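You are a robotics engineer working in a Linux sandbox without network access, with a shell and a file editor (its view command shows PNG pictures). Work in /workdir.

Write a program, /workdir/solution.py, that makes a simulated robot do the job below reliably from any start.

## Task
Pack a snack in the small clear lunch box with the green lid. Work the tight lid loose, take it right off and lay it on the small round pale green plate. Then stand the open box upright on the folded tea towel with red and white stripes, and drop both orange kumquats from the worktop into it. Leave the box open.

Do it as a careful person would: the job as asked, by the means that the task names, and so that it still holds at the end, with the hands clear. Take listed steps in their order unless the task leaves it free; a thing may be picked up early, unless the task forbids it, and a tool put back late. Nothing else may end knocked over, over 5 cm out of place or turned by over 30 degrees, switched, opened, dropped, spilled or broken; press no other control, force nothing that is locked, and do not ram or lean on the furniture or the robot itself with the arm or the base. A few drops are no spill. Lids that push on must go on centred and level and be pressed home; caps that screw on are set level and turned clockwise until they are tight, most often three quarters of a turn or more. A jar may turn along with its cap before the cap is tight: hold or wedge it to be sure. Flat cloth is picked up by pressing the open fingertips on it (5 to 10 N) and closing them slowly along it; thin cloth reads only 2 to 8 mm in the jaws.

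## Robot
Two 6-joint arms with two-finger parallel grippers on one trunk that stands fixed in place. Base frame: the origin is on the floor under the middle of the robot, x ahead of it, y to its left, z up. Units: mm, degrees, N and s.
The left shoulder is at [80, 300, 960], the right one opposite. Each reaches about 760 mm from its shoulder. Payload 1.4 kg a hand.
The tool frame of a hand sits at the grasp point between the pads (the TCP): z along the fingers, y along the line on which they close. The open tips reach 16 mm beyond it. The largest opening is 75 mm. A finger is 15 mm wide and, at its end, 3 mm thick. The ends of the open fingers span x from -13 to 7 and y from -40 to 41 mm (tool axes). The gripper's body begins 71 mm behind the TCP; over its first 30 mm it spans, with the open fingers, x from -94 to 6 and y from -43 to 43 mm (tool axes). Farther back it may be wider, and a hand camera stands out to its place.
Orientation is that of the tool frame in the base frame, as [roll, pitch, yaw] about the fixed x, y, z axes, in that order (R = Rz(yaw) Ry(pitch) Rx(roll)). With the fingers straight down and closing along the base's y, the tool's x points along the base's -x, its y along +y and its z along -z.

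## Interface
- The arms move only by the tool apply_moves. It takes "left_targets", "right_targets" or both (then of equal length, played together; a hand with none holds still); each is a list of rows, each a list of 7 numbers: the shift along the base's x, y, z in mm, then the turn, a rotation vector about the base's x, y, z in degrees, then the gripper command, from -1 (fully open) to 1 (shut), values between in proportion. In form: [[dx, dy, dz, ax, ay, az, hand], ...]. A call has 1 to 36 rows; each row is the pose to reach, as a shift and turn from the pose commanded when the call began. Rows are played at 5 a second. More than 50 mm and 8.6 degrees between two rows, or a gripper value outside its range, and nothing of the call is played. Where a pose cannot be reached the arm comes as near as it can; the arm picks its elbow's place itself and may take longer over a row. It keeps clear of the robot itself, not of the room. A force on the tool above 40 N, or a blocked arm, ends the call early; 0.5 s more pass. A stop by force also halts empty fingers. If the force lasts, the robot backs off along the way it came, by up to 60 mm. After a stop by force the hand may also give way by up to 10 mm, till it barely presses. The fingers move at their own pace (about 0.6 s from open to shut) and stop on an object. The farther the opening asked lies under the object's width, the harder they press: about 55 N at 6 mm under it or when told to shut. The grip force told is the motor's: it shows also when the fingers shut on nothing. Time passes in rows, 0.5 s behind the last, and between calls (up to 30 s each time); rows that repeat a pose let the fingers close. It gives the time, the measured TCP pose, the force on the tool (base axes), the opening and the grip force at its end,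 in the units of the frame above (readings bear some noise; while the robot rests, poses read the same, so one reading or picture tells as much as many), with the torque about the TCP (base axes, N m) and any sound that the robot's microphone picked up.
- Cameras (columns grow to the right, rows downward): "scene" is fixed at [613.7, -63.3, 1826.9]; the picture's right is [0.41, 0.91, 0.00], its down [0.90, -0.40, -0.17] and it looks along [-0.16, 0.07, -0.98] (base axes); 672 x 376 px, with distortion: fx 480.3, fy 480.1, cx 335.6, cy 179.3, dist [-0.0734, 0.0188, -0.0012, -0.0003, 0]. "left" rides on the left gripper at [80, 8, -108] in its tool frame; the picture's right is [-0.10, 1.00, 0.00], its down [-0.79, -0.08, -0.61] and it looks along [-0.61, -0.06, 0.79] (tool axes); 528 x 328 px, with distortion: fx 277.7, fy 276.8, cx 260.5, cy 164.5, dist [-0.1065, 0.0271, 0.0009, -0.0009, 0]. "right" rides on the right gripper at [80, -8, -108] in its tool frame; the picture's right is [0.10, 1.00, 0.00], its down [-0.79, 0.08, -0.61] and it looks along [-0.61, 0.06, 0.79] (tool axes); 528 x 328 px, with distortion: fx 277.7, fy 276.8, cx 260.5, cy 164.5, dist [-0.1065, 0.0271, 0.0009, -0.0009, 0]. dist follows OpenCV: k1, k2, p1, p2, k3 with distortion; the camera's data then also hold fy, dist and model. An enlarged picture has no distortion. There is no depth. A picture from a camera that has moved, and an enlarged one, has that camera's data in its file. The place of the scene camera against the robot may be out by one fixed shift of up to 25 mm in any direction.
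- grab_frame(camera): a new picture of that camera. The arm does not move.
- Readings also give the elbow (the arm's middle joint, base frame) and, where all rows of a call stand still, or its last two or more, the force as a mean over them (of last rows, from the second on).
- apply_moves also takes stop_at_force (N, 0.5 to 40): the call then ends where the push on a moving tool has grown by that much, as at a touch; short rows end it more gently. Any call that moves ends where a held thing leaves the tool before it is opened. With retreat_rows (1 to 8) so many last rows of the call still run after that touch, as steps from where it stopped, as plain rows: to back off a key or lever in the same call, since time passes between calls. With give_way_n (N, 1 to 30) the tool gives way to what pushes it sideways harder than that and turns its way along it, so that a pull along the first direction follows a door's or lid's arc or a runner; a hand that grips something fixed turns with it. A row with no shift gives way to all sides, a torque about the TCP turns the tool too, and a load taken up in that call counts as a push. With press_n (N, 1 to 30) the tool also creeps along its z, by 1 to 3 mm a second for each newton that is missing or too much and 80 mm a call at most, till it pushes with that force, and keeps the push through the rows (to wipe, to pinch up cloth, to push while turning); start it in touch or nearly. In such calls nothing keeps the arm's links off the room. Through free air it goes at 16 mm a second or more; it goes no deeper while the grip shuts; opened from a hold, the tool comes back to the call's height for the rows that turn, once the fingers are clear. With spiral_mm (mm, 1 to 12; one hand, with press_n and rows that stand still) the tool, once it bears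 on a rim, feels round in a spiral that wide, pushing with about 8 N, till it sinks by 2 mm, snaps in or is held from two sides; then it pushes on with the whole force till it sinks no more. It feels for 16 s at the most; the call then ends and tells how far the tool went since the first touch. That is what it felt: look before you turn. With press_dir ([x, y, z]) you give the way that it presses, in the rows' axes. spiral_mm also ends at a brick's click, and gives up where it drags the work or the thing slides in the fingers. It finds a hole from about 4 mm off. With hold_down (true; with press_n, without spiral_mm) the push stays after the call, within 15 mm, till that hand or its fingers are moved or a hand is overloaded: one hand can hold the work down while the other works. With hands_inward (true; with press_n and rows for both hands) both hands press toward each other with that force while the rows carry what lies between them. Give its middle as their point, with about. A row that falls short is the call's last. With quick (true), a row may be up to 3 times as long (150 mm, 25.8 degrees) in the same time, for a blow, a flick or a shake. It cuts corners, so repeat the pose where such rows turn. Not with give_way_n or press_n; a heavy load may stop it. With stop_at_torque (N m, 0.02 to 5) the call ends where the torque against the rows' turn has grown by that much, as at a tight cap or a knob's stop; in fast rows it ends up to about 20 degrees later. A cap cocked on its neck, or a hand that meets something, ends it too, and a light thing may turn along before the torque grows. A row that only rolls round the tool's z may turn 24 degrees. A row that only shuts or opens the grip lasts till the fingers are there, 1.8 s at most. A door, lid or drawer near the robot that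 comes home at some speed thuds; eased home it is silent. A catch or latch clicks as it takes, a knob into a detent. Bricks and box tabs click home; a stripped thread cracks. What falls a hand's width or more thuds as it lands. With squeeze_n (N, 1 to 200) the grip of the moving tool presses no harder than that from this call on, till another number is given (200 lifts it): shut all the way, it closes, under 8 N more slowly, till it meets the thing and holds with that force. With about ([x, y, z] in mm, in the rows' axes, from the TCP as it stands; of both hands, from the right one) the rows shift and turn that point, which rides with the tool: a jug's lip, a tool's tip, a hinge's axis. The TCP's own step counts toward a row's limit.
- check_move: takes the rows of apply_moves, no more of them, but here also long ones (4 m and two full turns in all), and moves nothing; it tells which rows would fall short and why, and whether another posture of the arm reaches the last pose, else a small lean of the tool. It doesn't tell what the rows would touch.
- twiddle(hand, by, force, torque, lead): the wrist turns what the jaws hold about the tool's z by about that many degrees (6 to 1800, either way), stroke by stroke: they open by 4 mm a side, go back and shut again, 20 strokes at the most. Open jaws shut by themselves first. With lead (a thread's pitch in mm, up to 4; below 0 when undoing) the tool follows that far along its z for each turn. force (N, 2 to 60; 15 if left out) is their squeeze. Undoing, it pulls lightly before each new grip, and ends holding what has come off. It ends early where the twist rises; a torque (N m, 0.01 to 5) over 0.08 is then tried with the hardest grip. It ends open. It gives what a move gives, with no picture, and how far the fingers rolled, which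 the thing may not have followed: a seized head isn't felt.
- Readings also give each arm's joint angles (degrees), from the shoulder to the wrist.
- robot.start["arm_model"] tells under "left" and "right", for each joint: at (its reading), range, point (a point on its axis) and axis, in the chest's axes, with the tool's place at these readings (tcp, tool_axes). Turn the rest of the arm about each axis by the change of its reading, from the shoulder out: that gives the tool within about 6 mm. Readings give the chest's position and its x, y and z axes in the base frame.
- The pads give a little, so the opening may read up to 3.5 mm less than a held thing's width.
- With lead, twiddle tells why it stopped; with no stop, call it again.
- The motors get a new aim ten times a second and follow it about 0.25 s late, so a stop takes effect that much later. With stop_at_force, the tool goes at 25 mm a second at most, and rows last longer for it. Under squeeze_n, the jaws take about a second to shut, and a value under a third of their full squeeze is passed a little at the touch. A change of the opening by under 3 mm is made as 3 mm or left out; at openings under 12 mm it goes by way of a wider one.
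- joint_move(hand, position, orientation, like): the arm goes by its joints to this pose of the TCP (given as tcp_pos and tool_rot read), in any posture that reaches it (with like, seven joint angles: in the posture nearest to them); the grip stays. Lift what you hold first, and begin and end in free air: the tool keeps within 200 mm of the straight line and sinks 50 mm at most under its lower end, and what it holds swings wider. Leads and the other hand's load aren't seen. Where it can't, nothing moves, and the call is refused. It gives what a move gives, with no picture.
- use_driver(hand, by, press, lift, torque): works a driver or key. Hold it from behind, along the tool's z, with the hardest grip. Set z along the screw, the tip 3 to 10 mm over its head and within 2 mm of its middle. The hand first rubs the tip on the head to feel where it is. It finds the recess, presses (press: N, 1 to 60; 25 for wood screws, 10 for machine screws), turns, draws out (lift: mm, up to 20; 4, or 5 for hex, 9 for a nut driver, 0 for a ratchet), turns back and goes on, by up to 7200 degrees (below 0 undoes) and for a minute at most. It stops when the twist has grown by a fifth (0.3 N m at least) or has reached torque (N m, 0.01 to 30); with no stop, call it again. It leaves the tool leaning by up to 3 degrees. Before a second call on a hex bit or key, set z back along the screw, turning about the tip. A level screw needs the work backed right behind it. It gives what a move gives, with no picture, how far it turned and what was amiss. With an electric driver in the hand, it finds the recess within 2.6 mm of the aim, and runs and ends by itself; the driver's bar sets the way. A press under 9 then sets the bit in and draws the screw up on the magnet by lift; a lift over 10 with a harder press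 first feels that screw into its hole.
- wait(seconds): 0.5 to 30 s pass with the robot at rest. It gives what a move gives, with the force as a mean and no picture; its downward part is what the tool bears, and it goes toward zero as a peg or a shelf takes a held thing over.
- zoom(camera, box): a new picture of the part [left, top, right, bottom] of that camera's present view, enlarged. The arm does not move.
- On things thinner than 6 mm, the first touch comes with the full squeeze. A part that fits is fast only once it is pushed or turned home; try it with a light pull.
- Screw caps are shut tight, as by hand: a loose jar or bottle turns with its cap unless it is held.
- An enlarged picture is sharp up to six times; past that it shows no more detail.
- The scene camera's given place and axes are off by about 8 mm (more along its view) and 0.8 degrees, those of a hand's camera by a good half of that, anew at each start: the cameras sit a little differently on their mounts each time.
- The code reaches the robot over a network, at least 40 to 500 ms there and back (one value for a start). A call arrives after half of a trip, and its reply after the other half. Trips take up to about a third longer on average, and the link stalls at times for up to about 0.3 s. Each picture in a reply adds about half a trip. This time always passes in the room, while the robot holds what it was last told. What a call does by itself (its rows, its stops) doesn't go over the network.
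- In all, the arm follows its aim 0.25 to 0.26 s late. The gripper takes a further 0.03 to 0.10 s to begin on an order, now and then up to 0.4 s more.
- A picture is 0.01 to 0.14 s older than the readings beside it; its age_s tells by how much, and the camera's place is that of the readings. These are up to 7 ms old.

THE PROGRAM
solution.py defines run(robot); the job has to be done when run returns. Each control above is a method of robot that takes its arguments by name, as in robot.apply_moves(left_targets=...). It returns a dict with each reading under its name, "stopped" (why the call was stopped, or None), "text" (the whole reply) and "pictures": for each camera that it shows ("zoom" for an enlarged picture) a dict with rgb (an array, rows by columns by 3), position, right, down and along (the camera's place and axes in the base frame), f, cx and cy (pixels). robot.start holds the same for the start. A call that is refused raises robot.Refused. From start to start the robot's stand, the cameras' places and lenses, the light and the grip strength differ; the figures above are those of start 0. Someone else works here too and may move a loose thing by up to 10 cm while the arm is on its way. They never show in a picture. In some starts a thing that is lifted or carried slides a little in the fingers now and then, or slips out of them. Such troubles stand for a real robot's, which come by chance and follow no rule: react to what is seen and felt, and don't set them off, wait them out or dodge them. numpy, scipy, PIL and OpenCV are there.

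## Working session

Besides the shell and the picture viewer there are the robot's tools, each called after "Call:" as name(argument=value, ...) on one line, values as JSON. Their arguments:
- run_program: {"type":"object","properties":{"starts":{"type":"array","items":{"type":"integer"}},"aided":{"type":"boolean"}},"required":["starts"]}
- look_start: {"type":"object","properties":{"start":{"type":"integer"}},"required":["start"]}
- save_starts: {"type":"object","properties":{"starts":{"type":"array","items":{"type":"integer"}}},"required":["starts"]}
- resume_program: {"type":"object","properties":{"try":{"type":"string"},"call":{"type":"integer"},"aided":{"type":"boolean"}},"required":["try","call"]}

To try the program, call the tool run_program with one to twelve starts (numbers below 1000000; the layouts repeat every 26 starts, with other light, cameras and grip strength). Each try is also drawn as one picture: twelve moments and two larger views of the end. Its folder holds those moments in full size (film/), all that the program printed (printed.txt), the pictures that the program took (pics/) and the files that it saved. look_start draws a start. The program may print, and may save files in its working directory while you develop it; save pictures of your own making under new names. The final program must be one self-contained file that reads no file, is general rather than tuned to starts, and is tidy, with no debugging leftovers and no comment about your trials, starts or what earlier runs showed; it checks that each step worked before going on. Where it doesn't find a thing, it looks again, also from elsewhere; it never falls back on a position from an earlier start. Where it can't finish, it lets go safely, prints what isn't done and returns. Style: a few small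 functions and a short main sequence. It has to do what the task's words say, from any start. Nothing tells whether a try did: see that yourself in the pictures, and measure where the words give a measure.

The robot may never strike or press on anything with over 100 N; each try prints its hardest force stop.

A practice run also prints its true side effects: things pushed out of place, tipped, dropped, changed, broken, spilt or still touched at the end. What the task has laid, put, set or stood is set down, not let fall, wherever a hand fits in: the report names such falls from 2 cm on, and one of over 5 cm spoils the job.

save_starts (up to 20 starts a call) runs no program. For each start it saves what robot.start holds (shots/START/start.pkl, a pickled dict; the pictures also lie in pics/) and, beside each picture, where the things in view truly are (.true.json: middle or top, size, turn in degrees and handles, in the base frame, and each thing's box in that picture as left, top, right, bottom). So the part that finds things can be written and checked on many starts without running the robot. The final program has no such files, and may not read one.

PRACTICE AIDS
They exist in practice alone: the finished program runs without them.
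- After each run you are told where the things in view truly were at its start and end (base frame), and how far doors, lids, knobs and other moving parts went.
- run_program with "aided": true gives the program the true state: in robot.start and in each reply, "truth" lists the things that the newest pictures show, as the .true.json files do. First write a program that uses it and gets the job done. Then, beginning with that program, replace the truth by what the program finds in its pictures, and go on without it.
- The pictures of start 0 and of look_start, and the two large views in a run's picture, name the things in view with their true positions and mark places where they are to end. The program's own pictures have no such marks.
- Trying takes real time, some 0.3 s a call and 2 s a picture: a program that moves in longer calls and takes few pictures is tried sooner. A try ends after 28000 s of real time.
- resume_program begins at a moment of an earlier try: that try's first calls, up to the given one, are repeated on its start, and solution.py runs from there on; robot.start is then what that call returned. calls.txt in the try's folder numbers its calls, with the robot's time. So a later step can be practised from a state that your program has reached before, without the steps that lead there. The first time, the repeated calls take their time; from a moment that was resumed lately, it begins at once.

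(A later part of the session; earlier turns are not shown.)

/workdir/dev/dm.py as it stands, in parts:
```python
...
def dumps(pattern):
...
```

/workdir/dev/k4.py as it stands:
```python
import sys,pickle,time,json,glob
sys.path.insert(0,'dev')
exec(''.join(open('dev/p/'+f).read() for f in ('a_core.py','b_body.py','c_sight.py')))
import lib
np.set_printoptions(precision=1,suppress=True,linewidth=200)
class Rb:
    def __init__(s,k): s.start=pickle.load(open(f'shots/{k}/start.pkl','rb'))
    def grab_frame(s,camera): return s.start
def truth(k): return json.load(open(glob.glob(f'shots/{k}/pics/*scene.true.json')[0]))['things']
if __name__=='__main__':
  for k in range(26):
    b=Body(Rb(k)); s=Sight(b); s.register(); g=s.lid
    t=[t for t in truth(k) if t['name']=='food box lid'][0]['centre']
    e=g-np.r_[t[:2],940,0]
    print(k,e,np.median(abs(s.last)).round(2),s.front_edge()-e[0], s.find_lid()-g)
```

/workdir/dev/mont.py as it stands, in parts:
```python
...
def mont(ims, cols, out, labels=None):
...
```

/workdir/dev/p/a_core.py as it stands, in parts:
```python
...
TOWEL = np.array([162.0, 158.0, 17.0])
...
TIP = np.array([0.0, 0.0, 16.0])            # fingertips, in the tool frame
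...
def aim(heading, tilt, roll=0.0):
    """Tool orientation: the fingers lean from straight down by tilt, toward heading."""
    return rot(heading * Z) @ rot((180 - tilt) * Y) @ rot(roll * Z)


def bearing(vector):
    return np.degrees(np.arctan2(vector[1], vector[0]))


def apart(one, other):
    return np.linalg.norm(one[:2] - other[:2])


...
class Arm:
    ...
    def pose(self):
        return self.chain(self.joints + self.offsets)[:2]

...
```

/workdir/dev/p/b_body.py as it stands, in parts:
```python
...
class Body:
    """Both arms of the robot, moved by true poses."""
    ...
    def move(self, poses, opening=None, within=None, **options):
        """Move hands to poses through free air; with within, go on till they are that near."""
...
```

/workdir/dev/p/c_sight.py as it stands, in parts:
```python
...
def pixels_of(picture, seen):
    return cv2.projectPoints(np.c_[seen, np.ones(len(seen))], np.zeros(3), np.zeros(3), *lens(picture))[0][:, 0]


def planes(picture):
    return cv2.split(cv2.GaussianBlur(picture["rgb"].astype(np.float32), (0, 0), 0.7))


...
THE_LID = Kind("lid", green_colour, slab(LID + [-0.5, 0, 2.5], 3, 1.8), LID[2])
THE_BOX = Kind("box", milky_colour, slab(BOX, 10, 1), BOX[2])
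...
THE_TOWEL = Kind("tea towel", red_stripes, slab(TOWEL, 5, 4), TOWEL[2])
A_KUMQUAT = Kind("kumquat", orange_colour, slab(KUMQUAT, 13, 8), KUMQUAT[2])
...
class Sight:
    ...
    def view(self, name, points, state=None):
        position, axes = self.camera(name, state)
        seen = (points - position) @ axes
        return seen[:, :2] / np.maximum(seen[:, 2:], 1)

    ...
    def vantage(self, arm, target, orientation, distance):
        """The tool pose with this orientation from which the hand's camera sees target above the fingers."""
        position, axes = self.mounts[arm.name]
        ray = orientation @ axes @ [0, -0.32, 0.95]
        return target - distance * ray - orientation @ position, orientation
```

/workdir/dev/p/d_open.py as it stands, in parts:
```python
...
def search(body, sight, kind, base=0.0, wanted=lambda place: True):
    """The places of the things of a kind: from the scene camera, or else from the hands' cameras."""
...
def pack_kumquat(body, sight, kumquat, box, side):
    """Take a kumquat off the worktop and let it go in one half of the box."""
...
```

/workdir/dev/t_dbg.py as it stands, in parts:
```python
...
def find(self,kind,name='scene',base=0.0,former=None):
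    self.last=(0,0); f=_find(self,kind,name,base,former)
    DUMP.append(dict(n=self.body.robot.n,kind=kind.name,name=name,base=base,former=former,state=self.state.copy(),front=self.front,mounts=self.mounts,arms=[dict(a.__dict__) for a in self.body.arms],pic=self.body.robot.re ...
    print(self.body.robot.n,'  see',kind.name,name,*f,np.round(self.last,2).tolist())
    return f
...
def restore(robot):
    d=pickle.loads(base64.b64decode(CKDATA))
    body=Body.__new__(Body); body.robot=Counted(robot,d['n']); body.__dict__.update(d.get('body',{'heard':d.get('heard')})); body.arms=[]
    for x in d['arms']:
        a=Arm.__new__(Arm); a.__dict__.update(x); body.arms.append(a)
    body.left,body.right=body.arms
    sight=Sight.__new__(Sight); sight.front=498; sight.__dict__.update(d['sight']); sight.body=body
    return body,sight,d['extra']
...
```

```bash
cd /workdir; cat dev/p/d_open.py; cat dev/t_dbg.py dev/t8.py dev/t_wrap.py; cat dev/k31.py; cat dev/dm.py
```

```text
# ---------------------------------------------------------------- looking about

def rest(body, *arms):
    """Bring hands straight up and then back, out of the scene camera's way."""
    arms = arms or body.arms
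    low = {arm: arm.pose() for arm in arms if arm.pose()[0][2] < REST[2] - 50}
    with suppress(Failed):
        body.move({arm: (np.r_[position[:2], REST[2] - 30], turn) for arm, (position, turn) in low.items()})
    body.move({arm: (REST * [1, arm.side, 1], aim(0, 30)) for arm in arms})


def learn_arm(body, sight, arm):
    """Look at the lid from several sides with a hand's camera; tells whether enough of the views fitted."""
    views, fitted = [(-25, 65, -90), (0, 55, 0), (25, 55, 0), (15, 70, 90)], 0
    for view in views:
        turn, tilt, roll = view
        heading = bearing(sight.lid[:3] - arm.points[0]) - turn * arm.side
        pose = sight.vantage(arm, sight.lid[:3], aim(heading, tilt, roll * arm.side), 280)
        if reachable(arm, [pose]):
            body.move({arm: pose}, opening=0)
            if sight.refine(arm.name):
                fitted += 1
            elif views.count(view) == 1:
                views.append(view)
    rest(body, arm)
    return fitted >= 3


def calibrate(body):
    """Learn where the hands and the cameras truly are."""
    for _ in range(3):
        for arm in body.arms:
            arm.offsets = np.zeros(6)
        sight = Sight(body)
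        if sight.register() and all(learn_arm(body, sight, arm) for arm in body.arms):
            sight.find_front()
            if any(apart(place, sight.lid) < 4 for place in sight.find(THE_LID, base=BOX[2])):
                return sight
    raise Failed("the box with the green lid was not seen well enough")


def search(body, sight, kind, base=0.0, wanted=lambda place: True):
    """The places of the things of a kind: from the scene camera, or else from the hands' cameras."""
    places = list(filter(wanted, sight.find(kind, base=base)))
    for arm, y in ((arm, y) for y in (100, 300) for arm in body.arms):
        if not places:
            target = np.array([sight.front + 110, y * arm.side, sight.worktop])
            body.move({arm: sight.vantage(arm, target, aim(bearing(target - arm.points[0]), 30), 330)})
            places = list(filter(wanted, sight.find(kind, arm.name, base)))
            rest(body, arm)
    if not places:
        raise Failed(f"the {kind.name} was not found")
    return places


def look_again(sight, kind, place, camera="scene"):
    """Where a thing is now that was at a place a moment ago; that place itself if the thing is hidden."""
    places = sight.find(kind, camera, place[2] - kind.height - sight.worktop, place)
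    return min((found for found in places if apart(found, place) < 130), key=lambda found: apart(found, place),
               default=place)


def check_unmoved(sight, kind, place, within):
    if apart(look_again(sight, kind, place), place) > within:
        raise Failed(f"the {kind.name} was moved")


def home_in(sight, kind, place, approach, camera="scene"):
    """Approach a thing and look again, till it is still where it was approached."""
    for _ in range(4):
        approach(place)
        place, before = look_again(sight, kind, place, camera), place
        if apart(place, before) < 10:
            return place
    raise Failed(f"the {kind.name} does not stay in place")


def confirm(sight, kind, goal, base, within):
    """The place of a thing that was put down at a goal."""
    for place in sight.find(kind, base=base):
        if apart(place, goal) < within:
            return place
    raise Failed(f"the {kind.name} is not where it was put")


# ---------------------------------------------------------------- loosening the lid

def pry_holds(body, lid):
    """For each hand: a point on the box's end wall just under the lid, the wall's normal, and the tool's orientation.

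    The jaws stand upright and lean a little, so that only the lower finger bears on the wall.
    """
    turn = rot(lid[3] * Z)
    return {arm: (placed(np.array([30 - BOX[0] / 2, arm.side * BOX[1] / 2, -LID[2] - 12]), lid), turn @ Y * arm.side,
                  turn @ aim(-56 * arm.side, 77, 63.5 * arm.side)) for arm in body.arms}


def stand_off(body, holds, out, up=0.0, **options):
    body.move({arm: tool_at(point + out * normal + up * (Z - 0.4 * X), orientation, TIP_CORNER)
               for arm, (point, normal, orientation) in holds.items()}, **options)


def squeeze(body, holds, force):
    """Press the fingertips on the box from both ends and a little down; tells whether they stayed in place."""
    postures = {arm: arm.reach(*tool_at(point, orientation, TIP_CORNER)) for arm, (point, _, orientation) in holds.items()}
    body.play({arm: arm.command_for(joints + arm.wind_up(joints, -force * (holds[arm][1] + 0.07 * Z)))
               for arm, joints in postures.items()}, {}, step=12)
    return all(arm.miss(joints) < 22 for arm, joints in postures.items())


def lid_is_loose(body):
    return body.heard.rfind("pop") > body.heard.rfind("snap")


def loosen_lid(body, sight):
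    """Hold the box between both hands, ever harder, and flick the jaws open under the lid's rim till it pops."""
    lid = search(body, sight, THE_LID, BOX[2])[0]
    sight.follow_lid(home_in(sight, THE_LID, lid, lambda place: stand_off(body, pry_holds(body, place), 30, 55, opening=0)))
    for arm in body.arms:
        sight.refine(arm.name)
    for force, flick in PRIES:
        holds = pry_holds(body, sight.lid)
        stand_off(body, holds, 10, opening=0, within=2.5)
        check_unmoved(sight, THE_LID, sight.lid, 8)
        if squeeze(body, holds, 2) and squeeze(body, holds, force):
            body.jaws(body.arms, flick, 200)
        stand_off(body, holds, 14, step=15)
        sight.follow_lid(look_again(sight, THE_LID, sight.lid))
        if lid_is_loose(body):
            stand_off(body, holds, 30, 55)
            return rest(body)
    raise Failed("the lid stays tight")


# ---------------------------------------------------------------- moving the lid

def at_edge(edge, depth, up=0.0):
    """The pose with the fingertips so far in over an edge, jaws upright."""
    return tool_at(placed(np.array([depth, 0, up]), edge), aim(edge[3], 90, -90), TIP)


def near_edge(arm, lid):
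    """The middle of the lid's near edge, with the heading nearest to square in which the hand can work there."""
    def edge(swing):
        return np.r_[placed(-LID[0] / 2 * X - LID[2] / 2 * Z, lid), lid[3] + swing]

    return edge(handiest([arm], sorted(range(-30, 31, 6), key=abs), lambda arm, swing: [
        at_edge(edge(swing), depth, up) for depth, up in ((-70, 60), (-40, 0), (21, 0))])[1])


def pinch_lid(body, sight, depth):
    """Grip the lid, which lies on the box, so far in from its near edge; gives that edge.

    The jaws are held a little high: the lower finger is to touch first, or the lid would snap shut again.
    """
    arm = body.right
    lid = search(body, sight, THE_LID, BOX[2])[0]
    sight.follow_lid(home_in(sight, THE_LID, lid, lambda place: body.move({arm: at_edge(near_edge(arm, place), -70, 60)}, 30)))
    sight.refine(arm.name)
    edge = near_edge(arm, sight.lid)
    body.move({arm: at_edge(edge, -12, 3)}, within=2)
    check_unmoved(sight, THE_LID, sight.lid, 8)
    body.move({arm: at_edge(edge, depth, 3)}, step=12)
    body.grip(arm, 25, 1)
    if not lid_is_loose(body):
        raise Failed("the lid snapped shut again")
    return edge


def hop_lid(body, sight):
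    """Push in till the lower finger meets the box, lift the lid by its narrow rim and set it down nearer."""
    arm = body.right
    edge = pinch_lid(body, sight, 13)
    for depth, up in ((13, 14), (-14, 14), (-14, 2)):
        body.move({arm: at_edge(edge, depth, up)}, step=15)
    body.let_go(arm, 20)
    body.move({arm: at_edge(edge, -40, 3)}, step=15)
    body.move({arm: at_edge(edge, -70, 60)})


def rake_lid(body, sight):
    """Reach over the lid with shut fingers and draw it nearer by its far edge, in case no rim stands out in front."""
    def path(arm, tilt):
        return [tool_at(placed(np.array([LID[0] / 2 + beyond, 0, up]), lid), aim(lid[3], tilt, -90), TIP)
                for beyond, up in ((33, 45), (33, -7), (0, -7), (10, 45))]

    lid = search(body, sight, THE_LID, BOX[2])[0]
    arm, tilt = handiest([body.right], range(40, 71, 5), path)
    over, behind, drawn, clear = path(arm, tilt)
    body.move({arm: over}, opening=0)
    check_unmoved(sight, THE_LID, lid, 8)
    body.move({arm: behind}, step=15, within=3)
    body.move({arm: drawn}, step=8)
    body.move({arm: clear}, step=15)
    rest(body, arm)


def free_lid(body, sight):
    """Loosen the lid and bring it to overhang the box, where a deep grip can take it."""
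    def overhangs():
        return sight.drawn_back(search(body, sight, THE_LID, BOX[2])[0]) > 10

    if not lid_is_loose(body):
        loosen_lid(body, sight)
    elif not overhangs():
        with suppress(Failed):
            rake_lid(body, sight)
    if not overhangs():
        hop_lid(body, sight)
    if not (lid_is_loose(body) and overhangs()):
        raise Failed("the lid did not come free")


def over_plate(plate, edge, slope, pitch, up=0.0, back=0.0):
    """The pose that holds the lid's near edge (a point of the tool) so that the lid slopes down to the plate's far rim."""
    point = plate[:3] + LID[0] / 2 * X + LID[2] / 2 * Z - rot(slope * Y) @ X * LID[0] + up * Z
    return tool_at(point, aim(0, 90 - pitch, -90), edge * [1, 0, 1] + back * Z)


def lay_lid(body, sight):
    """Take the lid off and lay it on the plate: far edge first, then the lower finger dips away under the near edge."""
    arm = body.right
    plate = search(body, sight, THE_PLATE)[0]
    body.move({arm: at_edge(pinch_lid(body, sight, 21), 21, 25)})
    position, orientation = arm.pose()
    lid = look_again(sight, THE_LID, np.r_[sight.lid[:2], position[2] + LID[2] / 2, sight.lid[3]])
    edge = orientation.T @ (lid[:3] - position) - LID[0] / 2 * Z
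    plate = home_in(sight, THE_PLATE, look_again(sight, THE_PLATE, plate),
                    lambda place: body.move({arm: over_plate(place, edge, 10, 0, 55)}))
    body.move({arm: over_plate(plate, edge, 10, 10, 20)})
    body.move({arm: over_plate(plate, edge, 10, 10)}, step=15)
    body.let_go(arm, 16)
    body.move({arm: over_plate(plate, edge, 0, 30, 8, 6)}, opening=24, step=15)
    body.move({arm: over_plate(plate, edge, 0, 30, 10, 45)}, step=15)
    rest(body, arm)
    confirm(sight, THE_LID, plate, PLATE[2], 30)


# ---------------------------------------------------------------- the box and the kumquats

def at_box_wall(arm, box, tilt, up=0.0):
    """The pose with the fingers astride the box's end wall on this arm's side."""
    return placed(np.array([0, arm.side * (BOX[1] / 2 - 1), up - 13]), box), aim(box[3], tilt)


def squared(towel):
    """The place of the box when it stands in the middle of the towel, square with it."""
    return np.r_[towel[:2], towel[2] + BOX[2], (towel[3] + 45) % 90 - 45]


def stand_box(body, sight):
    """Carry the open box by an end wall and stand it on the towel."""
    box, towel = search(body, sight, THE_BOX)[0], search(body, sight, THE_TOWEL)[0]
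    if apart(box, towel) < TOWEL[0] / 2:
        box = look_again(sight, THE_BOX, box + np.r_[0, 0, TOWEL[2], 0])
    arm, tilt = handiest(body.arms, range(45, 81, 5), lambda arm, tilt: [
        at_box_wall(arm, place, tilt, up) for place in (box, squared(towel)) for up in (0, 50)])
    box = home_in(sight, THE_BOX, box, lambda place: body.move({arm: at_box_wall(arm, place, tilt, 50)}, 36))
    body.move({arm: at_box_wall(arm, box, tilt)}, step=15, within=4)
    body.grip(arm, 25, 0.7)
    body.move({arm: at_box_wall(arm, box, tilt, 48)})
    goal = squared(look_again(sight, THE_TOWEL, towel))
    body.move({arm: at_box_wall(arm, goal, tilt, 23)}, within=4)
    body.move({arm: at_box_wall(arm, goal, tilt, -1)}, step=10)
    body.let_go(arm, 30)
    body.move({arm: at_box_wall(arm, goal, tilt, 50)})
    rest(body, arm)
    confirm(sight, THE_BOX, goal, TOWEL[2], 25)


def at_kumquat(arm, kumquat, tilt, up=0.0):
    heading = 0.6 * bearing(kumquat[:3] - arm.points[0])
    return tool_at(kumquat[:3] + (up - KUMQUAT[2] / 2) * Z, aim(heading, tilt), PINCH)


def in_box(box, side, tilt, up=0.0):
    """The pose that holds a kumquat as low in one half of the box as the fingers reach over its near wall."""
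    low = max(KUMQUAT[2] - BOX[2] + 4, 20 - 72 / np.tan(np.radians(tilt)))
    return tool_at(placed(np.array([24, 18 * side, low + up]), box), aim(box[3], tilt), PINCH)


def pack_kumquat(body, sight, kumquat, box, side):
    """Take a kumquat off the worktop and let it go in one half of the box."""
    arms = [arm for arm in body.arms if reachable(arm, [in_box(box, side, 80)])]
    arm, tilt = handiest(arms, range(42, 75, 8), lambda arm, tilt: [at_kumquat(arm, kumquat, tilt, up) for up in (0, 115)])
    kumquat = home_in(sight, A_KUMQUAT, kumquat, lambda place: body.move({arm: at_kumquat(arm, place, tilt, 45)}, 56), arm.name)
    body.move({arm: at_kumquat(arm, kumquat, tilt)}, step=15, within=2.5)
    body.grip(arm, 5, 15)
    body.move({arm: at_kumquat(arm, kumquat, tilt, 115)})
    tilt = handiest([arm], range(45, 81, 5), lambda arm, tilt: [in_box(box, side, tilt, up) for up in (0, 65)])[1]
    body.move({arm: in_box(box, side, tilt, 65)})
    check_unmoved(sight, THE_BOX, box, 12)
    body.move({arm: in_box(box, side, tilt)}, step=15)
    body.let_go(arm, 40)
    body.move({arm: in_box(box, side, tilt, 65)})
    rest(body, arm)


def fill_box(body, sight):
    """Bring loose kumquats into the box till both are seen in it."""
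    def loose(place):
        return outside(placed(THE_BOX.shape, box)[:, :2], place[None, :2])[0] > 0

    for _ in range(5):
        box = search(body, sight, THE_BOX, TOWEL[2])[0]
        packed = sight.kumquats_in(box)
        if packed >= 2 and not any(map(loose, sight.find(A_KUMQUAT))):
            return
        kumquat = min(search(body, sight, A_KUMQUAT, wanted=loose), key=lambda place: apart(place, box))
        pack_kumquat(body, sight, kumquat, box, -1 if packed else 1)
    raise Failed("the kumquats do not stay in the box")


# ---------------------------------------------------------------- the job

def withdraw(body):
    """Put back what a hand still holds, draw both hands clear and bring them to rest."""
    for arm in body.arms:
        with suppress(Failed):
            if arm.taken_at is not None and arm.width > 0.7:
                position, orientation = arm.taken_at
                body.move({arm: (position + max(30, arm.pose()[0][2] - position[2]) * Z, orientation)})
                body.move({arm: arm.taken_at}, step=15)
        with suppress(Failed):
            if arm.taken_at is not None:
                body.let_go(arm, min(arm.width + 20, MAX_OPENING))
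    for _ in range(2):
        with suppress(Failed):
            low = {arm: arm.pose() for arm in body.arms if arm.pose()[0][2] < REST[2] - 30}
            body.move({arm: (position - 20 * turn[:, 2], turn) for arm, (position, turn) in low.items()}, step=15)
    with suppress(Failed):
        rest(body)


def persist(step, body, *arguments):
    """Do a step; if it goes wrong, withdraw and begin it anew."""
    for tries_left in (3, 2, 1, 0):
        try:
            return step(body, *arguments)
        except Failed as trouble:
            print(f"{step.__name__}: {trouble}")
            withdraw(body)
            if not tries_left:
                raise


def run(robot):
    body = Body(robot)
    steps = [(free_lid, "work the lid loose"), (lay_lid, "lay the lid on the plate"),
             (stand_box, "stand the box on the towel"), (fill_box, "put both kumquats into the box")]
    try:
        rest(body)
        sight = calibrate(body)
        while steps:
            persist(steps[0][0], body, sight)
            del steps[0]
        print("Done.")
    except Failed as trouble:
        withdraw(body)
        print(f"Gave up: {trouble}. Not done: {'; '.join(words for _, words in steps)}.")


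np.set_printoptions(precision=1,suppress=True,linewidth=200)
import pickle,base64,sys
TRUTH={}
VERBOSE=[1]
def _who(n=2):
    f=sys._getframe(n); o=[]
    while f and len(o)<3:
        nm=f.f_code.co_name
        if nm not in ('play','move','g','note','<lambda>','<module>','run','grab','find','_who','jaws','<dictcomp>'): o.append('%s:%d'%(nm,f.f_lineno))
        f=f.f_back
    return '<'.join(o[:2])
def _truth(r):
    ks=[]
    for t in r.get('truth',[]) or []:
        if 'centre' not in t or 'drawer' in t['name'] or 'door' in t['name']: continue
        n=t['name']
        if n=='kumquat': n='kum%d'%(t['size'][0]>26.5) if False else 'kum%d'%len(ks); ks.append(1)
        if n.startswith('kum') and sum(x['name']=='kumquat' for x in r['truth'])<2:
            n=min(('kum0','kum1'),key=lambda k:np.linalg.norm(np.subtract(TRUTH.get(k,t)['centre'],t['centre'])))
        if n=='tumbler' or 'tilt' not in t: continue
        o=TRUTH.get(n); TRUTH[n]=t
        if o and (np.abs(np.subtract(o['centre'],t['centre'])).max()>1.5 or abs(o['tilt']-t['tilt'])>2):
            print('      T %s %s y%.0f t%.0f'%(n,[int(x) for x in t['centre']],t['yaw']+90,t['tilt']))
class Counted:
    def __init__(s,r,n=0): s.r=r; s.n=n; s.start=r.start; s.Refused=r.Refused; _truth(r.start)
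    def __getattr__(s,k):
        f=getattr(s.r,k)
        def g(**kw):
            s.n+=1; r=f(**kw); s.reply=r
            h=[l for l in r['text'].splitlines() if l.startswith('heard')]
            if (h and VERBOSE[0]) or r['stopped']: print('   !!',s.n,h,r['stopped'],r.get('time'),_who())
            _truth(r)
            return r
        return g
_play=Body.play
def play(self,commands,openings,*a,**k):
    try: _play(self,commands,openings,*a,**k)
    finally:
        r=getattr(self.robot,'reply',None); w=_who()
        if VERBOSE[0] and (commands or openings) and not w.startswith(('rest','calib','learn')):
            print(self.robot.n,'%.0fs'%r['time'],w,' | '.join('%s %s w%.1f F%s'%(a.name[0],a.pose()[0]+a.pose()[1]@TIP,a.width,np.round(r[a.name+'_wrist_force']).astype(int)) for a in self.arms if a in commands or a in openings))
Body.play=play
_find=Sight.find
DUMP=[]
def find(self,kind,name='scene',base=0.0,former=None):
    self.last=(0,0); f=_find(self,kind,name,base,former)
    DUMP.append(dict(n=self.body.robot.n,kind=kind.name,name=name,base=base,former=former,state=self.state.copy(),front=self.front,mounts=self.mounts,arms=[dict(a.__dict__) for a in self.body.arms],pic=self.body.robot.reply['pictures'][name],found=f,truth=dict(TRUTH)))
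    print(self.body.robot.n,'  see',kind.name,name,*f,np.round(self.last,2).tolist())
    return f
Sight.find=find
_refine=Sight.refine
def refine(self,name):
    ok=_refine(self,name)
    if not ok or not _who().startswith(('calib','learn','follow')): print(self.body.robot.n,'  refine',name,ok,self.lid)
    return ok
Sight.refine=refine
def ck(name,body,sight,**extra):
    d=dict(arms=[dict(a.__dict__) for a in body.arms],body={k:v for k,v in body.__dict__.items() if k not in('arms','left','right','robot')},sight={k:v for k,v in sight.__dict__.items() if k!='body'},extra=extra,n=body.robot.n)
    pickle.dump(d,open('ck_%s.pkl'%name,'wb')); print('CK',name,'call',body.robot.n)
def restore(robot):
    d=pickle.loads(base64.b64decode(CKDATA))
    body=Body.__new__(Body); body.robot=Counted(robot,d['n']); body.__dict__.update(d.get('body',{'heard':d.get('heard')})); body.arms=[]
    for x in d['arms']:
        a=Arm.__new__(Arm); a.__dict__.update(x); body.arms.append(a)
    body.left,body.right=body.arms
    sight=Sight.__new__(Sight); sight.front=498; sight.__dict__.update(d['sight']); sight.body=body
    return body,sight,d['extra']
def zoom_tip(body,cam):
    body.robot.zoom(camera=cam,box=[200,85,330,175])
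_main=run
_persist=persist
def persist(step,body,sight):
    ck(step.__name__,body,sight); return _persist(step,body,sight)
_kin=Sight.kumquats_in
def kin(self,box):
    n=_kin(self,box); print(self.body.robot.n,'  in box',n); return n
Sight.kumquats_in=kin
def _run(robot): _main(Counted(robot))
_db=Sight.drawn_back
def db(self,lid):
    n=_db(self,lid); print(self.body.robot.n,'  drawn back',n); return n
Sight.drawn_back=db
def run(robot):
    import io,contextlib,traceback,gzip
    log=io.StringIO()
    with contextlib.redirect_stdout(log):
        try: _run(robot)
        except Exception as e: print('!! EXC',repr(e),[ '%s:%d'%(f.name,f.lineno) for f in traceback.extract_tb(e.__traceback__)][2:])
    open('log.txt','w').write(log.getvalue()); pickle.dump(DUMP,open('dump.pkl','wb'))
    print('\n'.join(l[:200] for l in log.getvalue().splitlines() if '!!' in l or l.startswith(('Done','Gave')) or (l[:1].islower() and ': ' in l)))
from dm import *
from mont import mont
L=[(d,s) for r,d,s in dumps('runs/038_start35') if d['kind']=='lid' and abs(d['base']-20)<1]
d,s=L[0]; pic=d['pic']; sc,m=THE_LID.colour(*planes(pic))
print(s.find(THE_LID,base=20),s.last)
u,v=pixels_of(pic,s.view('scene',np.array([[605,-330,890.]])))[0].astype(int)
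c=lambda a:cv2.resize(a[v-55:v+55,u-55:u+55],None,fx=3,fy=3,interpolation=cv2.INTER_NEAREST)
print(pic['rgb'][v,u],pic['rgb'][v+33,u+12])
mont([c(pic['rgb']),c(np.dstack([m*255]*3).astype(np.uint8)),c(np.dstack([np.clip(sc*3+60,0,255)]*3).astype(np.uint8))],3,'dev/v.png',['']*3)
from k4 import *
exec(open('dev/p/d_open.py').read())
def dumps(pattern):
    for f in sorted(glob.glob(pattern+'/dump.pkl')):
        for d in pickle.load(open(f,'rb')):
            b=Body.__new__(Body); b.arms=[]
            for x in d['arms']:
                a=Arm.__new__(Arm); a.__dict__.update(x); b.arms.append(a)
            b.left,b.right=b.arms
            s=Sight.__new__(Sight); s.body=b; s.state=d['state']; s.front=d['front']; s.mounts=d['mounts']; s.grab=lambda n,p=d['pic']:p
            yield f.split('/')[1],d,s
```

```bash
cd /workdir; cat > dev/k32.py <<'E'
from dm import *
L=[(d,s) for r,d,s in dumps('runs/038_start35') if d['kind']=='lid' and abs(d['base']-20)<1]
d,s=L[0]; pic=d['pic']; sc,m=THE_LID.colour(*planes(pic))
print(s.find(THE_LID,base=20),s.last)
u,v=pixels_of(pic,s.view('scene',np.array([[605,-330,890.]])))[0].astype(int); print(u,v,pic['rgb'].shape)
from PIL import Image
a=np.vstack([pic['rgb'],np.dstack([m*255]*3).astype(np.uint8)])
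Image.fromarray(a).save('dev/v.png')
E
python3 dev/k32.py; cat runs/038_start35/log.txt | tail -40
```

```text
[] (0.813953488372093, 0.240133192083642)
351 379 (376, 672, 3)
79 118s home_in:610<lay_lid:767 r [ 572.4 -328.2  959. ] w3.1 F[ 2  0 -2]
80   see plate scene [0, 0]
81 120s lay_lid:769<persist:878 r [ 570.2 -325.9  928.6] w3.1 F[ 0  0 -3]
82 122s lay_lid:770<persist:878 r [ 573.2 -325.7  906.7] w3.1 F[-1  0  3]
83 124s let_go:272<lay_lid:771 r [ 573.9 -325.7  908.2] w16.2 F[-3  0  2]
84 126s lay_lid:772<persist:878 r [ 565.6 -324.2  893.6] w24.1 F[ 0  0 -2]
85 127s lay_lid:773<persist:878 r [ 527.6 -327.5  911.1] w24.1 F[ 2  0 -1]
88   see lid scene [0.81, 0.24]
lay_lid: the lid is not where it was put
90   see plate scene [0, 0]
91 138s search:587<lay_lid:762 l [ 503.5  142.8 1017.8] w21.0 F[-4  3 -2]
92   see plate left [0, 0]
94 144s search:587<lay_lid:762 r [ 502.8 -142.9 1012.6] w24.1 F[-5 -2 -4]
95   see plate right [0, 0]
97 149s search:587<lay_lid:762 l [ 496.   301.5 1015.2] w21.0 F[-6  0 -4]
98   see plate left [0, 0]
100 154s search:587<lay_lid:762 r [ 499.5 -305.6 1013.6] w24.1 F[-8  0 -5]
101   see plate right [0, 0]
lay_lid: the plate was not found
104   see plate scene [0, 0]
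105 161s search:587<lay_lid:762 l [ 505.8  142.2 1018.1] w21.0 F[-4  2 -2]
106   see plate left [0, 0]
108 167s search:587<lay_lid:762 r [ 506.  -142.2 1017.3] w24.1 F[-6 -2 -3]
109   see plate right [0, 0]
111 173s search:587<lay_lid:762 l [ 498.9  303.4 1014.8] w21.0 F[-5  1 -3]
112   see plate left [0, 0]
114 177s search:587<lay_lid:762 r [ 493.4 -303.8 1014.5] w24.1 F[-4  0 -2]
115   see plate right [0, 0]
lay_lid: the plate was not found
118   see plate scene [0, 0]
119 184s search:587<lay_lid:762 l [ 504.1  140.  1016.3] w21.0 F[ 4 -1  3]
120   see plate left [0, 0]
122 190s search:587<lay_lid:762 r [ 500.4 -145.9 1012. ] w24.1 F[-9 -3 -5]
123   see plate right [0, 0]
125 196s search:587<lay_lid:762 l [ 494.1  305.7 1016.3] w21.0 F[-7  1 -4]
126   see plate left [0, 0]
128 201s search:587<lay_lid:762 r [ 499.9 -303.8 1016.6] w24.1 F[-5 -1 -3]
129   see plate right [0, 0]
lay_lid: the plate was not found
Gave up: the plate was not found. Not done: lay the lid on the plate; stand the box on the towel; put both kumquats into the box.
```

View /workdir/dev/v.png

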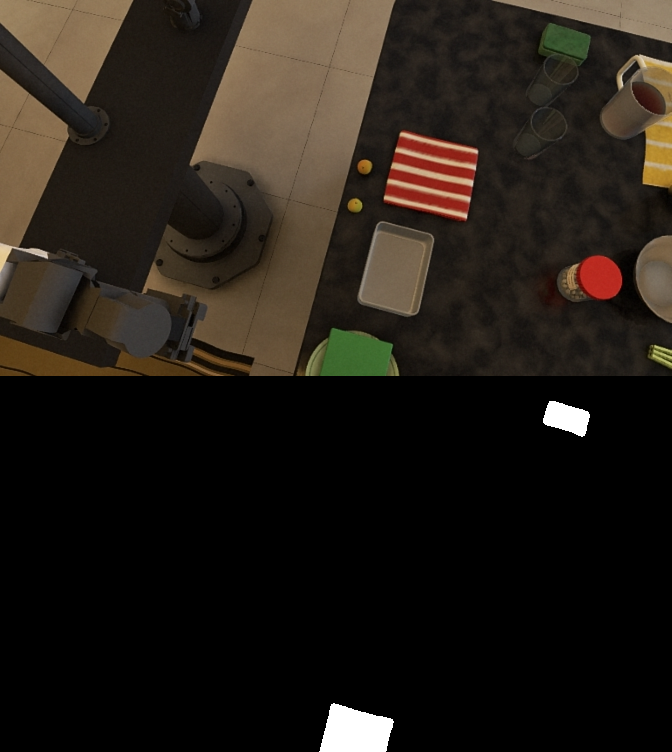

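```bash
cd /workdir; grep -n "CK stand_box" -A75 runs/038_start40/log.txt | cut -c1-170; ls runs/038_start40 runs/038_start40/film; grep -n "plate" runs/038_start35/log.txt | head
```

```text
61:CK stand_box call 86
62-87   see box scene [639.4 -79.7 933.   -0.8] [1.0, 1.02]
63-88   see tea towel scene [666.6 121.1 884.   89.4] [1.0, 1.0]
64-89 130s home_in:610<stand_box:797 l [654.9  -8.4 965.7] w36.1 F[-4  3 -1]
65-90   see box scene [0, 0]
66-91 132s stand_box:798<persist:878 l [656.   -9.2 908.4] w36.1 F[ 3 -1  1]
67-92 133s stand_box:798<persist:878 l [654.   -9.6 911.5] w36.1 F[-5  4 -2]
68-93 136s grip:265<stand_box:799 l [654.   -9.6 912. ] w2.5 F[-3  2  1]
69-94 137s stand_box:800<persist:878 l [650.7  -9.5 951.4] w2.5 F[ 7 -4  0]
70-95   see tea towel scene [667.  121.  884.   89.7] [0.97, 1.0]
71-96 140s stand_box:802<persist:878 l [680.2 195.1 943.8] w2.5 F[ 9 -2  0]
72-97 141s stand_box:802<persist:878 l [680.4 192.2 951.8] w2.5 F[11 -2  0]
73-98 143s stand_box:803<persist:878 l [680.7 190.  926. ] w2.5 F[1 0 1]
74-99 145s let_go:272<stand_box:804 l [682.8 189.  928.8] w30.5 F[-2  1  1]
75-100 146s stand_box:805<persist:878 l [685.1 190.9 990.3] w30.5 F[0 0 0]
76-102   see box scene [664.8 129.1 950.   -0.2] [1.0, 1.04]
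77-CK fill_box call 102
78-103   see box scene [664.8 129.2 950.   -0.2] [0.99, 1.04]
79-104   in box 0
80-105   see kumquat scene [535.4  21.6 893.   14.2] [536.2 101.9 893.    1.4] [1.0, 0.98]
81-106 155s home_in:610<pack_kumquat:825 l [537.4  99.5 917.9] w56.6 F[-3  2  0]
82-107   see kumquat left [541.2  93.7 893.   63.9] [539.9   6.6 893.   46.1] [0.93, 0.96]
83-108 157s pack_kumquat:826<fill_box:849 l [546.1  93.5 875. ] w56.6 F[0 1 1]
84-109 160s grip:265<pack_kumquat:827 l [545.3  92.9 872.9] w26.3 F[-1  1  1]
85-110 162s pack_kumquat:828<fill_box:849 l [543.7  92.6 982.6] w26.3 F[ 1  0 -2]
86-111 164s pack_kumquat:830<fill_box:849 l [693.6 150.3 975.3] w26.3 F[-5  0  0]
87-112   see box scene [0.63, 0.32]
88-113 166s pack_kumquat:832<fill_box:849 l [696.2 154.3 907.6] w26.3 F[ 8 -2  1]
89-114 168s let_go:272<pack_kumquat:833 l [695.5 152.4 907.1] w40.3 F[ 7 -2  0]
90-115 170s pack_kumquat:834<fill_box:849 l [691.2 140.6 972.1] w40.3 F[ 7 -2  1]
91-117   see box scene [663.5 143.7 950.   -1.4] [0.81, 1.04]
92-118   in box 1
93-119   see kumquat scene [535.4  21.5 893.    5.4] [704.3 167.3 893.  -65.3] [0.95, 0.83]
94-120 179s home_in:610<pack_kumquat:825 l [546.2  19.1 922.1] w56.3 F[-5  4 -1]
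95-121   see kumquat left [540.3  13.5 893.   -0.8] [1.0, 1.05]
96-122 181s pack_kumquat:826<fill_box:849 l [546.4  10.9 880.4] w56.3 F[0 0 2]
97-123 182s pack_kumquat:826<fill_box:849 l [542.1  13.1 872.5] w56.3 F[0 0 2]
98-124 185s grip:265<pack_kumquat:827 l [541.5  12.1 872.6] w26.0 F[0 1 1]
99-125 187s pack_kumquat:828<fill_box:849 l [542.2  12.2 981. ] w26.0 F[ 2  0 -2]
100-126 190s pack_kumquat:830<fill_box:849 l [693.8 124.  973.2] w26.0 F[ 4 -2  1]
101-127   see box scene [0.63, 0.3]
102-128 192s pack_kumquat:832<fill_box:849 l [689.4 130.1 911.8] w26.0 F[ 8 -3  0]
103-129 193s let_go:272<pack_kumquat:833 l [689.3 128.  911.4] w40.0 F[ 5 -1  0]
104-130 195s pack_kumquat:834<fill_box:849 l [691.1 118.4 990. ] w40.0 F[-9  3 -2]
105-132   see box scene [663.5 143.7 950.   -1.4] [0.82, 1.04]
106-133   in box 3
107-134   see kumquat scene [689.6 130.1 893.   -6.6] [705.1 167.2 893.  -71.5] [0.88, 0.82]
108-Done.
runs/038_start40:
calls.txt
ck_fill_box.pkl
ck_free_lid.pkl
ck_lay_lid.pkl
ck_stand_box.pkl
dump.pkl
film
film.png
log.txt
pics
printed.txt
solution.py

runs/038_start40/film:
00_0s.png
01_45s.png
02_61s.png
03_75s.png
04_96s.png
05_107s.png
06_124s.png
07_150s.png
08_160s.png
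09_174s.png
10_190s.png
11_200s.png
41:65   see plate scene [ 605.  -327.9  888.   -74.1] [1.0, 0.37]
53:78   see plate scene [ 604.7 -327.9  888.   -73.9] [1.0, 0.37]
55:80   see plate scene [0, 0]
63:90   see plate scene [0, 0]
65:92   see plate left [0, 0]
67:95   see plate right [0, 0]
69:98   see plate left [0, 0]
71:101   see plate right [0, 0]
72:lay_lid: the plate was not found
73:104   see plate scene [0, 0]
```

```bash
cd /workdir; cat dev/rs.sh; ls runs/038_start40/pics | tail -20; cat dev/mont.py; cat > dev/k33.py <<'E'
from dm import *
from mont import mont
L=[(d,s) for r,d,s in dumps('runs/038_start40') if d['n'] in (103,112,117,127)]
ims=[]
for d,s in L:
    pic=d['pic']
    u,v=pixels_of(pic,s.view('scene',np.array([[650,135,950.]])))[0].astype(int); print(u,v)
    a=np.pad(pic['rgb'],((80,80),(80,80),(0,0)))[v+80-60:v+80+60,u+80-70:u+80+70]
    a=cv2.resize(a,None,fx=3,fy=3,interpolation=cv2.INTER_CUBIC)
    arm=s.body.left; p,r=arm.pose()
    for q in (p+r@TIP,p+r@[0,20,16],p+r@[0,-20,16],p+r@[0,43,-71],p+r@[0,-43,-71]):
        x,y=(pixels_of(pic,s.view('scene',q[None]))[0]-[u-70,v-60])*3+1
        cv2.circle(a,(int(x),int(y)),3,(0,255,255),-1)
    ims.append(a)
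mont(ims,2,'dev/v.png',['']*4)
E
python3 dev/k33.py
```

```text
#!/bin/sh
# rs.sh run ckname tails...
cd /workdir; r=$1; c=$2; shift; shift; (cat dev/p/*.py dev/t_dbg.py; echo "CKDATA='$(base64 -w0 runs/$r/ck_$c.pkl)'"; cat "$@") > solution.py; python3 -m py_compile solution.py; cat runs/$r/printed.txt runs/$r/log.txt 2>/dev/null | grep "CK $c"
124_left.json
124_left.png
130_scene.json
130_scene.png
136_scene.json
136_scene.png
137_scene.json
137_scene.png
138_scene.json
138_scene.png
140_left.json
140_left.png
147_scene.json
147_scene.png
152_scene.json
152_scene.png
153_scene.json
153_scene.png
154_scene.json
154_scene.png
import sys, pickle, numpy as np, cv2
from PIL import Image
def mont(ims, cols, out, labels=None):
    h=max(i.shape[0] for i in ims); w=max(i.shape[1] for i in ims)
    rows=(len(ims)+cols-1)//cols
    M=np.zeros((rows*h,cols*w,3),np.uint8)
    for k,i in enumerate(ims):
        i=np.ascontiguousarray(i)
        if labels: cv2.putText(i,str(labels[k]),(5,20),0,0.6,(0,255,255),2)
        M[k//cols*h:k//cols*h+i.shape[0],k%cols*w:k%cols*w+i.shape[1]]=i
    Image.fromarray(M).save(out)
if __name__=='__main__':
    S=list(map(int,sys.argv[2:]))
    mont([pickle.load(open(f'shots/{s}/start.pkl','rb'))['pictures']['scene']['rgb'].copy() for s in S],3,sys.argv[1],S)
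229 228
229 228
229 228
229 228
```

View /workdir/dev/v.png

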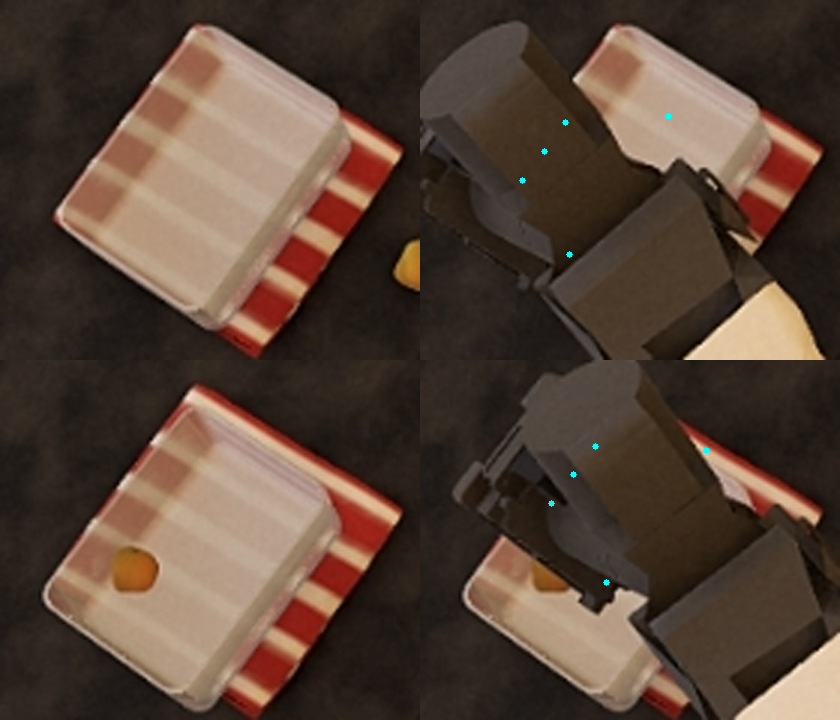

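```bash
cd /workdir; cat > dev/t20.py <<'E'
def run(robot):
    body,sight,_=restore(robot)
    box = search(body, sight, THE_BOX, TOWEL[2])[0]
    k=min(sight.find(A_KUMQUAT), key=lambda place: apart(place, box))
    _lg=Body.let_go
    def lg(self,arm,o):
        p,r=arm.pose(); print('tilt',np.degrees(np.arccos(-r[2,2])),'yaw',bearing(r[:,2]))
        self.robot.grab_frame(camera='left'); self.robot.grab_frame(camera='right')
        _lg(self,arm,o); self.robot.grab_frame(camera='left');self.robot.grab_frame(camera='right')
    Body.let_go=lg
    body.move({body.right: sight.vantage(body.right, box[:3]+[0,0,-10], aim(60, 75), 260)})
    pack_kumquat(body,sight,k,box,1)
    sight.find(THE_BOX,base=TOWEL[2])
E
dev/rs.sh 038_start40 fill_box dev/t20.py
```

```text
CK fill_box call 102
```

Call:
resume_program(try="038_start40", call=102, aided=true)

```text
start 40: the program ran to its end; ended at 180 s after 20 calls; force stops 0; side effects: none; picture: runs/039_start40/film.png
truly, at the start (base frame, mm): food box middle [620.0, -80.0, 903.0], turned -90.0 degrees; folded tea towel middle [660.0, 120.0, 878.0], turned -90.0 degrees; kumquat middle [530.0, 20.0, 883.0], turned -90.0 degrees; kumquat middle [529.0, 100.0, 883.0], turned -90.0 degrees; small plate middle [600.0, -280.0, 880.0], turned -90.0 degrees; food box lid middle [620.0, -80.0, 938.0], turned -90.0 degrees; peninsula top drawer middle [737.0, 168.0, 708.0], slid to 0.0 (shut 0.0, open 450.0); rice bowl middle [822.0, -300.0, 897.0], turned -90.0 degrees; peninsula cupboard door middle [539.0, -416.0, 479.0], turned to 0.0 degrees (shut 0.0, open 88.0); tumbler middle [835.0, 230.0, 925.0], turned -90.0 degrees
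truly, at the end (base frame, mm): food box middle [657.0, 138.0, 920.0], turned -91.0 degrees; folded tea towel middle [660.0, 121.0, 878.0], turned -90.0 degrees; kumquat middle [530.0, 20.0, 883.0], turned -90.0 degrees; kumquat middle [691.0, 164.0, 904.0], turned -79.0 degrees; food box lid middle [597.0, -284.0, 892.0], turned -91.0 degrees; small plate middle [601.0, -280.0, 880.0], turned -90.0 degrees; tumbler middle [835.0, 230.0, 925.0], turned -90.0 degrees; peninsula top drawer middle [737.0, 168.0, 708.0], slid to 0.0 (shut 0.0, open 450.0); lotus seeds jar lid middle [960.0, -20.0, 963.0], turned -90.0 degrees; lotus seeds jar middle [960.0, -20.0, 918.0], turned -90.0 degrees; rice bowl middle [822.0, -300.0, 897.0], turned -90.0 degrees; tumbler middle [845.0, 350.0, 925.0], turned -90.0 degrees
truly, parts that move: peninsula top drawer slides from 0 (shut) to 450 (open) mm: 0 at the start, 0 to 0 on the way, 0 at the end; peninsula cupboard door turns from 0 (shut) to 88 (open) degrees: 0 at the start, 0 to 0 on the way, 0 at the end; peninsula middle drawer slides from 0 (shut) to 450 (open) mm: 0 at the start, 0 to 0 on the way, 0 at the end
103   see box scene [664.8 129.1 950.   -0.2] [0.99, 1.04]
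104   see kumquat scene [535.5  21.6 893.    1.8] [536.2 101.8 893.   17.4] [1.0, 0.96]
105 155s _run_code:88<_run_module_as_main:203 r [607.   26.8 969.8] w24.4 F[-5 -2 -1]
106 159s home_in:610<pack_kumquat:825 l [538.6  98.9 917.8] w56.6 F[ 0  2 -1]
107   see kumquat left [539.4  94.7 893.    8.4] [539.    7.5 893.   36.7] [0.93, 0.99]
108 161s pack_kumquat:826<_run_code:88 l [545.1  93.6 878.5] w56.6 F[1 0 3]
109 162s pack_kumquat:826<_run_code:88 l [542.3  93.2 873.5] w56.6 F[1 1 2]
      T kum1 [528, 98, 883] y-3 t4
110 165s grip:265<pack_kumquat:827 l [542.4  92.1 871.7] w25.5 F[-2  1  0]
      T kum1 [525, 100, 993] y-3 t3
111 167s pack_kumquat:828<_run_code:88 l [540.6  94.4 981.5] w25.5 F[ 2 -1 -2]
      T kum1 [691, 174, 972] y13 t10
112 170s pack_kumquat:830<_run_code:88 l [693.2 149.3 974.2] w25.5 F[-4  1  0]
113   see box scene [0.64, 0.33]
      T food box [658, 134, 920] y0 t0
      T kum1 [684, 163, 918] y12 t11
114 172s pack_kumquat:832<_run_code:88 l [697.4 149.3 912.7] w25.5 F[ 8 -3  1]
tilt 50.61095698370993 yaw -0.09455918217445675
      T food box [657, 138, 920] y-1 t0
      T kum1 [691, 164, 904] y11 t24
117 174s let_go:272<lg:980 l [696.9 148.5 912. ] w39.5 F[ 8 -2  1]
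120 176s pack_kumquat:834<_run_code:88 l [691.5 138.7 973.6] w39.5 F[-6  2  0]
122   see box scene [665.6 139.4 950.   -1.2] [0.95, 1.05]
```

```bash
cd /workdir; ls runs/039_start40/pics | grep png | tr '\n' ' '; tail -22 runs/039_start40/calls.txt | cut -c1-150; cat dev/pics.py
```

```text
125_scene.png 126_scene.png 127_scene.png 130_left.png 138_scene.png 140_left.png 141_right.png 143_left.png 144_right.png 148_scene.png 101 149.9 s apply_moves
102 150.1 s grab_frame
103 150.4 s grab_frame
104 150.8 s grab_frame
105 155.3 s apply_moves
106 158.7 s apply_moves
107 158.9 s grab_frame
108 160.7 s apply_moves
109 161.9 s apply_moves
110 165.2 s apply_moves
111 167.1 s apply_moves
112 169.5 s apply_moves
113 169.7 s grab_frame
114 171.6 s apply_moves
115 171.8 s grab_frame
116 172.1 s grab_frame
117 173.9 s apply_moves
118 174.2 s grab_frame
119 174.5 s grab_frame
120 175.9 s apply_moves
121 179.9 s apply_moves
122 180.1 s grab_frame
import sys,glob,numpy as np,cv2
from PIL import Image
sys.path.insert(0,'/workdir/dev')
from mont import mont
import argparse
ap=argparse.ArgumentParser(); ap.add_argument('files',nargs='+'); ap.add_argument('-c',type=int,default=3); ap.add_argument('-s',type=float,default=1); ap.add_argument('-g',type=float,default=0.7); ap.add_argument('-o',default='/workdir/dev/v.png'); ap.add_argument('--flip',action='store_true')
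a=ap.parse_args()
ims=[]
for f in a.files:
    i=np.array(Image.open(f).convert('RGB'))
    i=(255*(i/255.)**a.g).astype(np.uint8)
    if a.flip and ('left' in f or 'right' in f): i=i[::-1,::-1]
    if a.s!=1: i=cv2.resize(i,None,fx=a.s,fy=a.s,interpolation=cv2.INTER_CUBIC if a.s>1 else cv2.INTER_AREA)
    ims.append(i.copy())
mont(ims,a.c,a.o,[f.split('/')[-1][:-4] if len({g.split('/')[1] for g in a.files})==1 else f.split('/')[1][:14]+' '+f.split('/')[-1][:-4] for f in a.files])
```

```bash
cd /workdir; p=runs/039_start40/pics; python3 dev/pics.py $p/140_left.png $p/141_right.png $p/143_left.png $p/144_right.png -c 2 -s 0.9
```

```text
(no output)
```

View /workdir/dev/v.png

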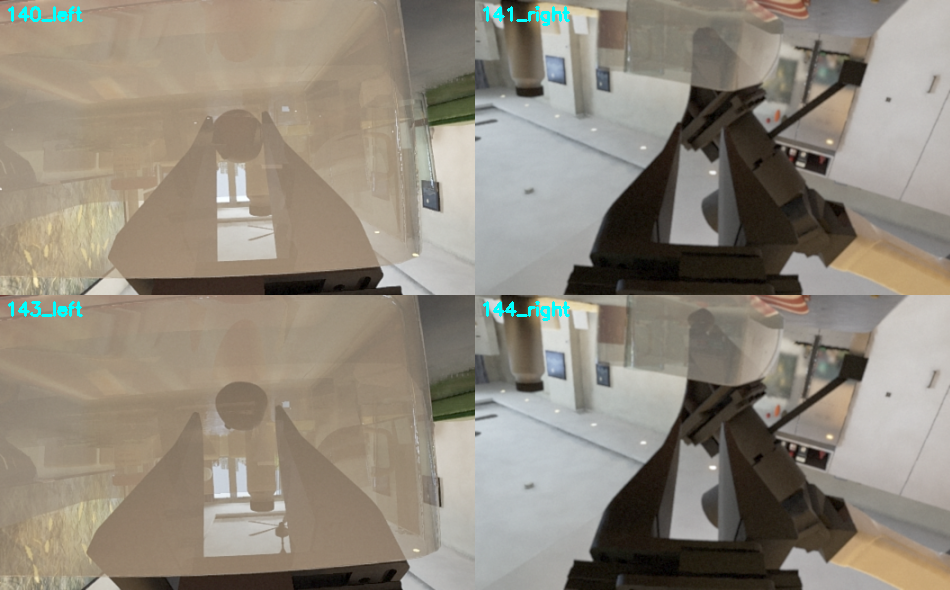

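```bash
cd /workdir; cat > dev/k34.py <<'E'
from dm import *
last={}
for r,d,s in dumps('runs/03[348]_start*'):
    if d['kind']=='tea towel' and d['found'] and r not in last: last[r]=[d['found'][0],None]
    if d['kind']=='box' and d['base']>10 and d['name']=='scene' and d['found'] and r in last: last[r][1]=(d,s)
for r,(t,x) in last.items():
    if x is None: continue
    d,s=x; s.last=(0,0); f=s.find(THE_TOWEL); l=s.last; f2=s.find(THE_TOWEL,former=t)
    print(r,'box-towel',(d['found'][0]-t)[:2],'towel again',[(g-t)[:2] for g in f],np.round(l,2),[(g-t)[:2] for g in f2])
E
python3 dev/k34.py
```

```text
033_start27 box-towel [9.7 3.8] towel again [] [0 0] []
033_start28 box-towel [ 0.2 -2.4] towel again [] [0 0] []
033_start29 box-towel [-0.7  0.6] towel again [] [0 0] []
033_start30 box-towel [5.5 1.5] towel again [] [0.4 0.9] []
033_start31 box-towel [0.6 4.9] towel again [] [0 0] []
034_start26 box-towel [-2.6  1.5] towel again [] [0 0] []
034_start32 box-towel [1.5 0.7] towel again [] [0 0] []
034_start33 box-towel [-0.2 -1.3] towel again [] [0 0] []
034_start34 box-towel [-0.7 -0.7] towel again [] [0 0] []
034_start36 box-towel [3.5 1.8] towel again [] [0.6 0.3] []
034_start37 box-towel [-1.6  5.8] towel again [] [0 0] []
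034_start38 box-towel [-3.3 -0.4] towel again [] [0 0] []
038_start38 box-towel [-5.3  2.2] towel again [] [0 0] []
038_start39 box-towel [4.9 1.3] towel again [] [0 0] []
038_start40 box-towel [-3.2 22.6] towel again [] [0 0] []
038_start41 box-towel [-3.  1.] towel again [array([-0.5, -1.8])] [0.5 0.9] [array([-0.5, -1.8])]
038_start42 box-towel [7.2 1.8] towel again [] [0.6 0.3] []
038_start43 box-towel [-1.  0.] towel again [] [0 0] []
038_start44 box-towel [ 8.1 -0.3] towel again [] [0 0] []
```

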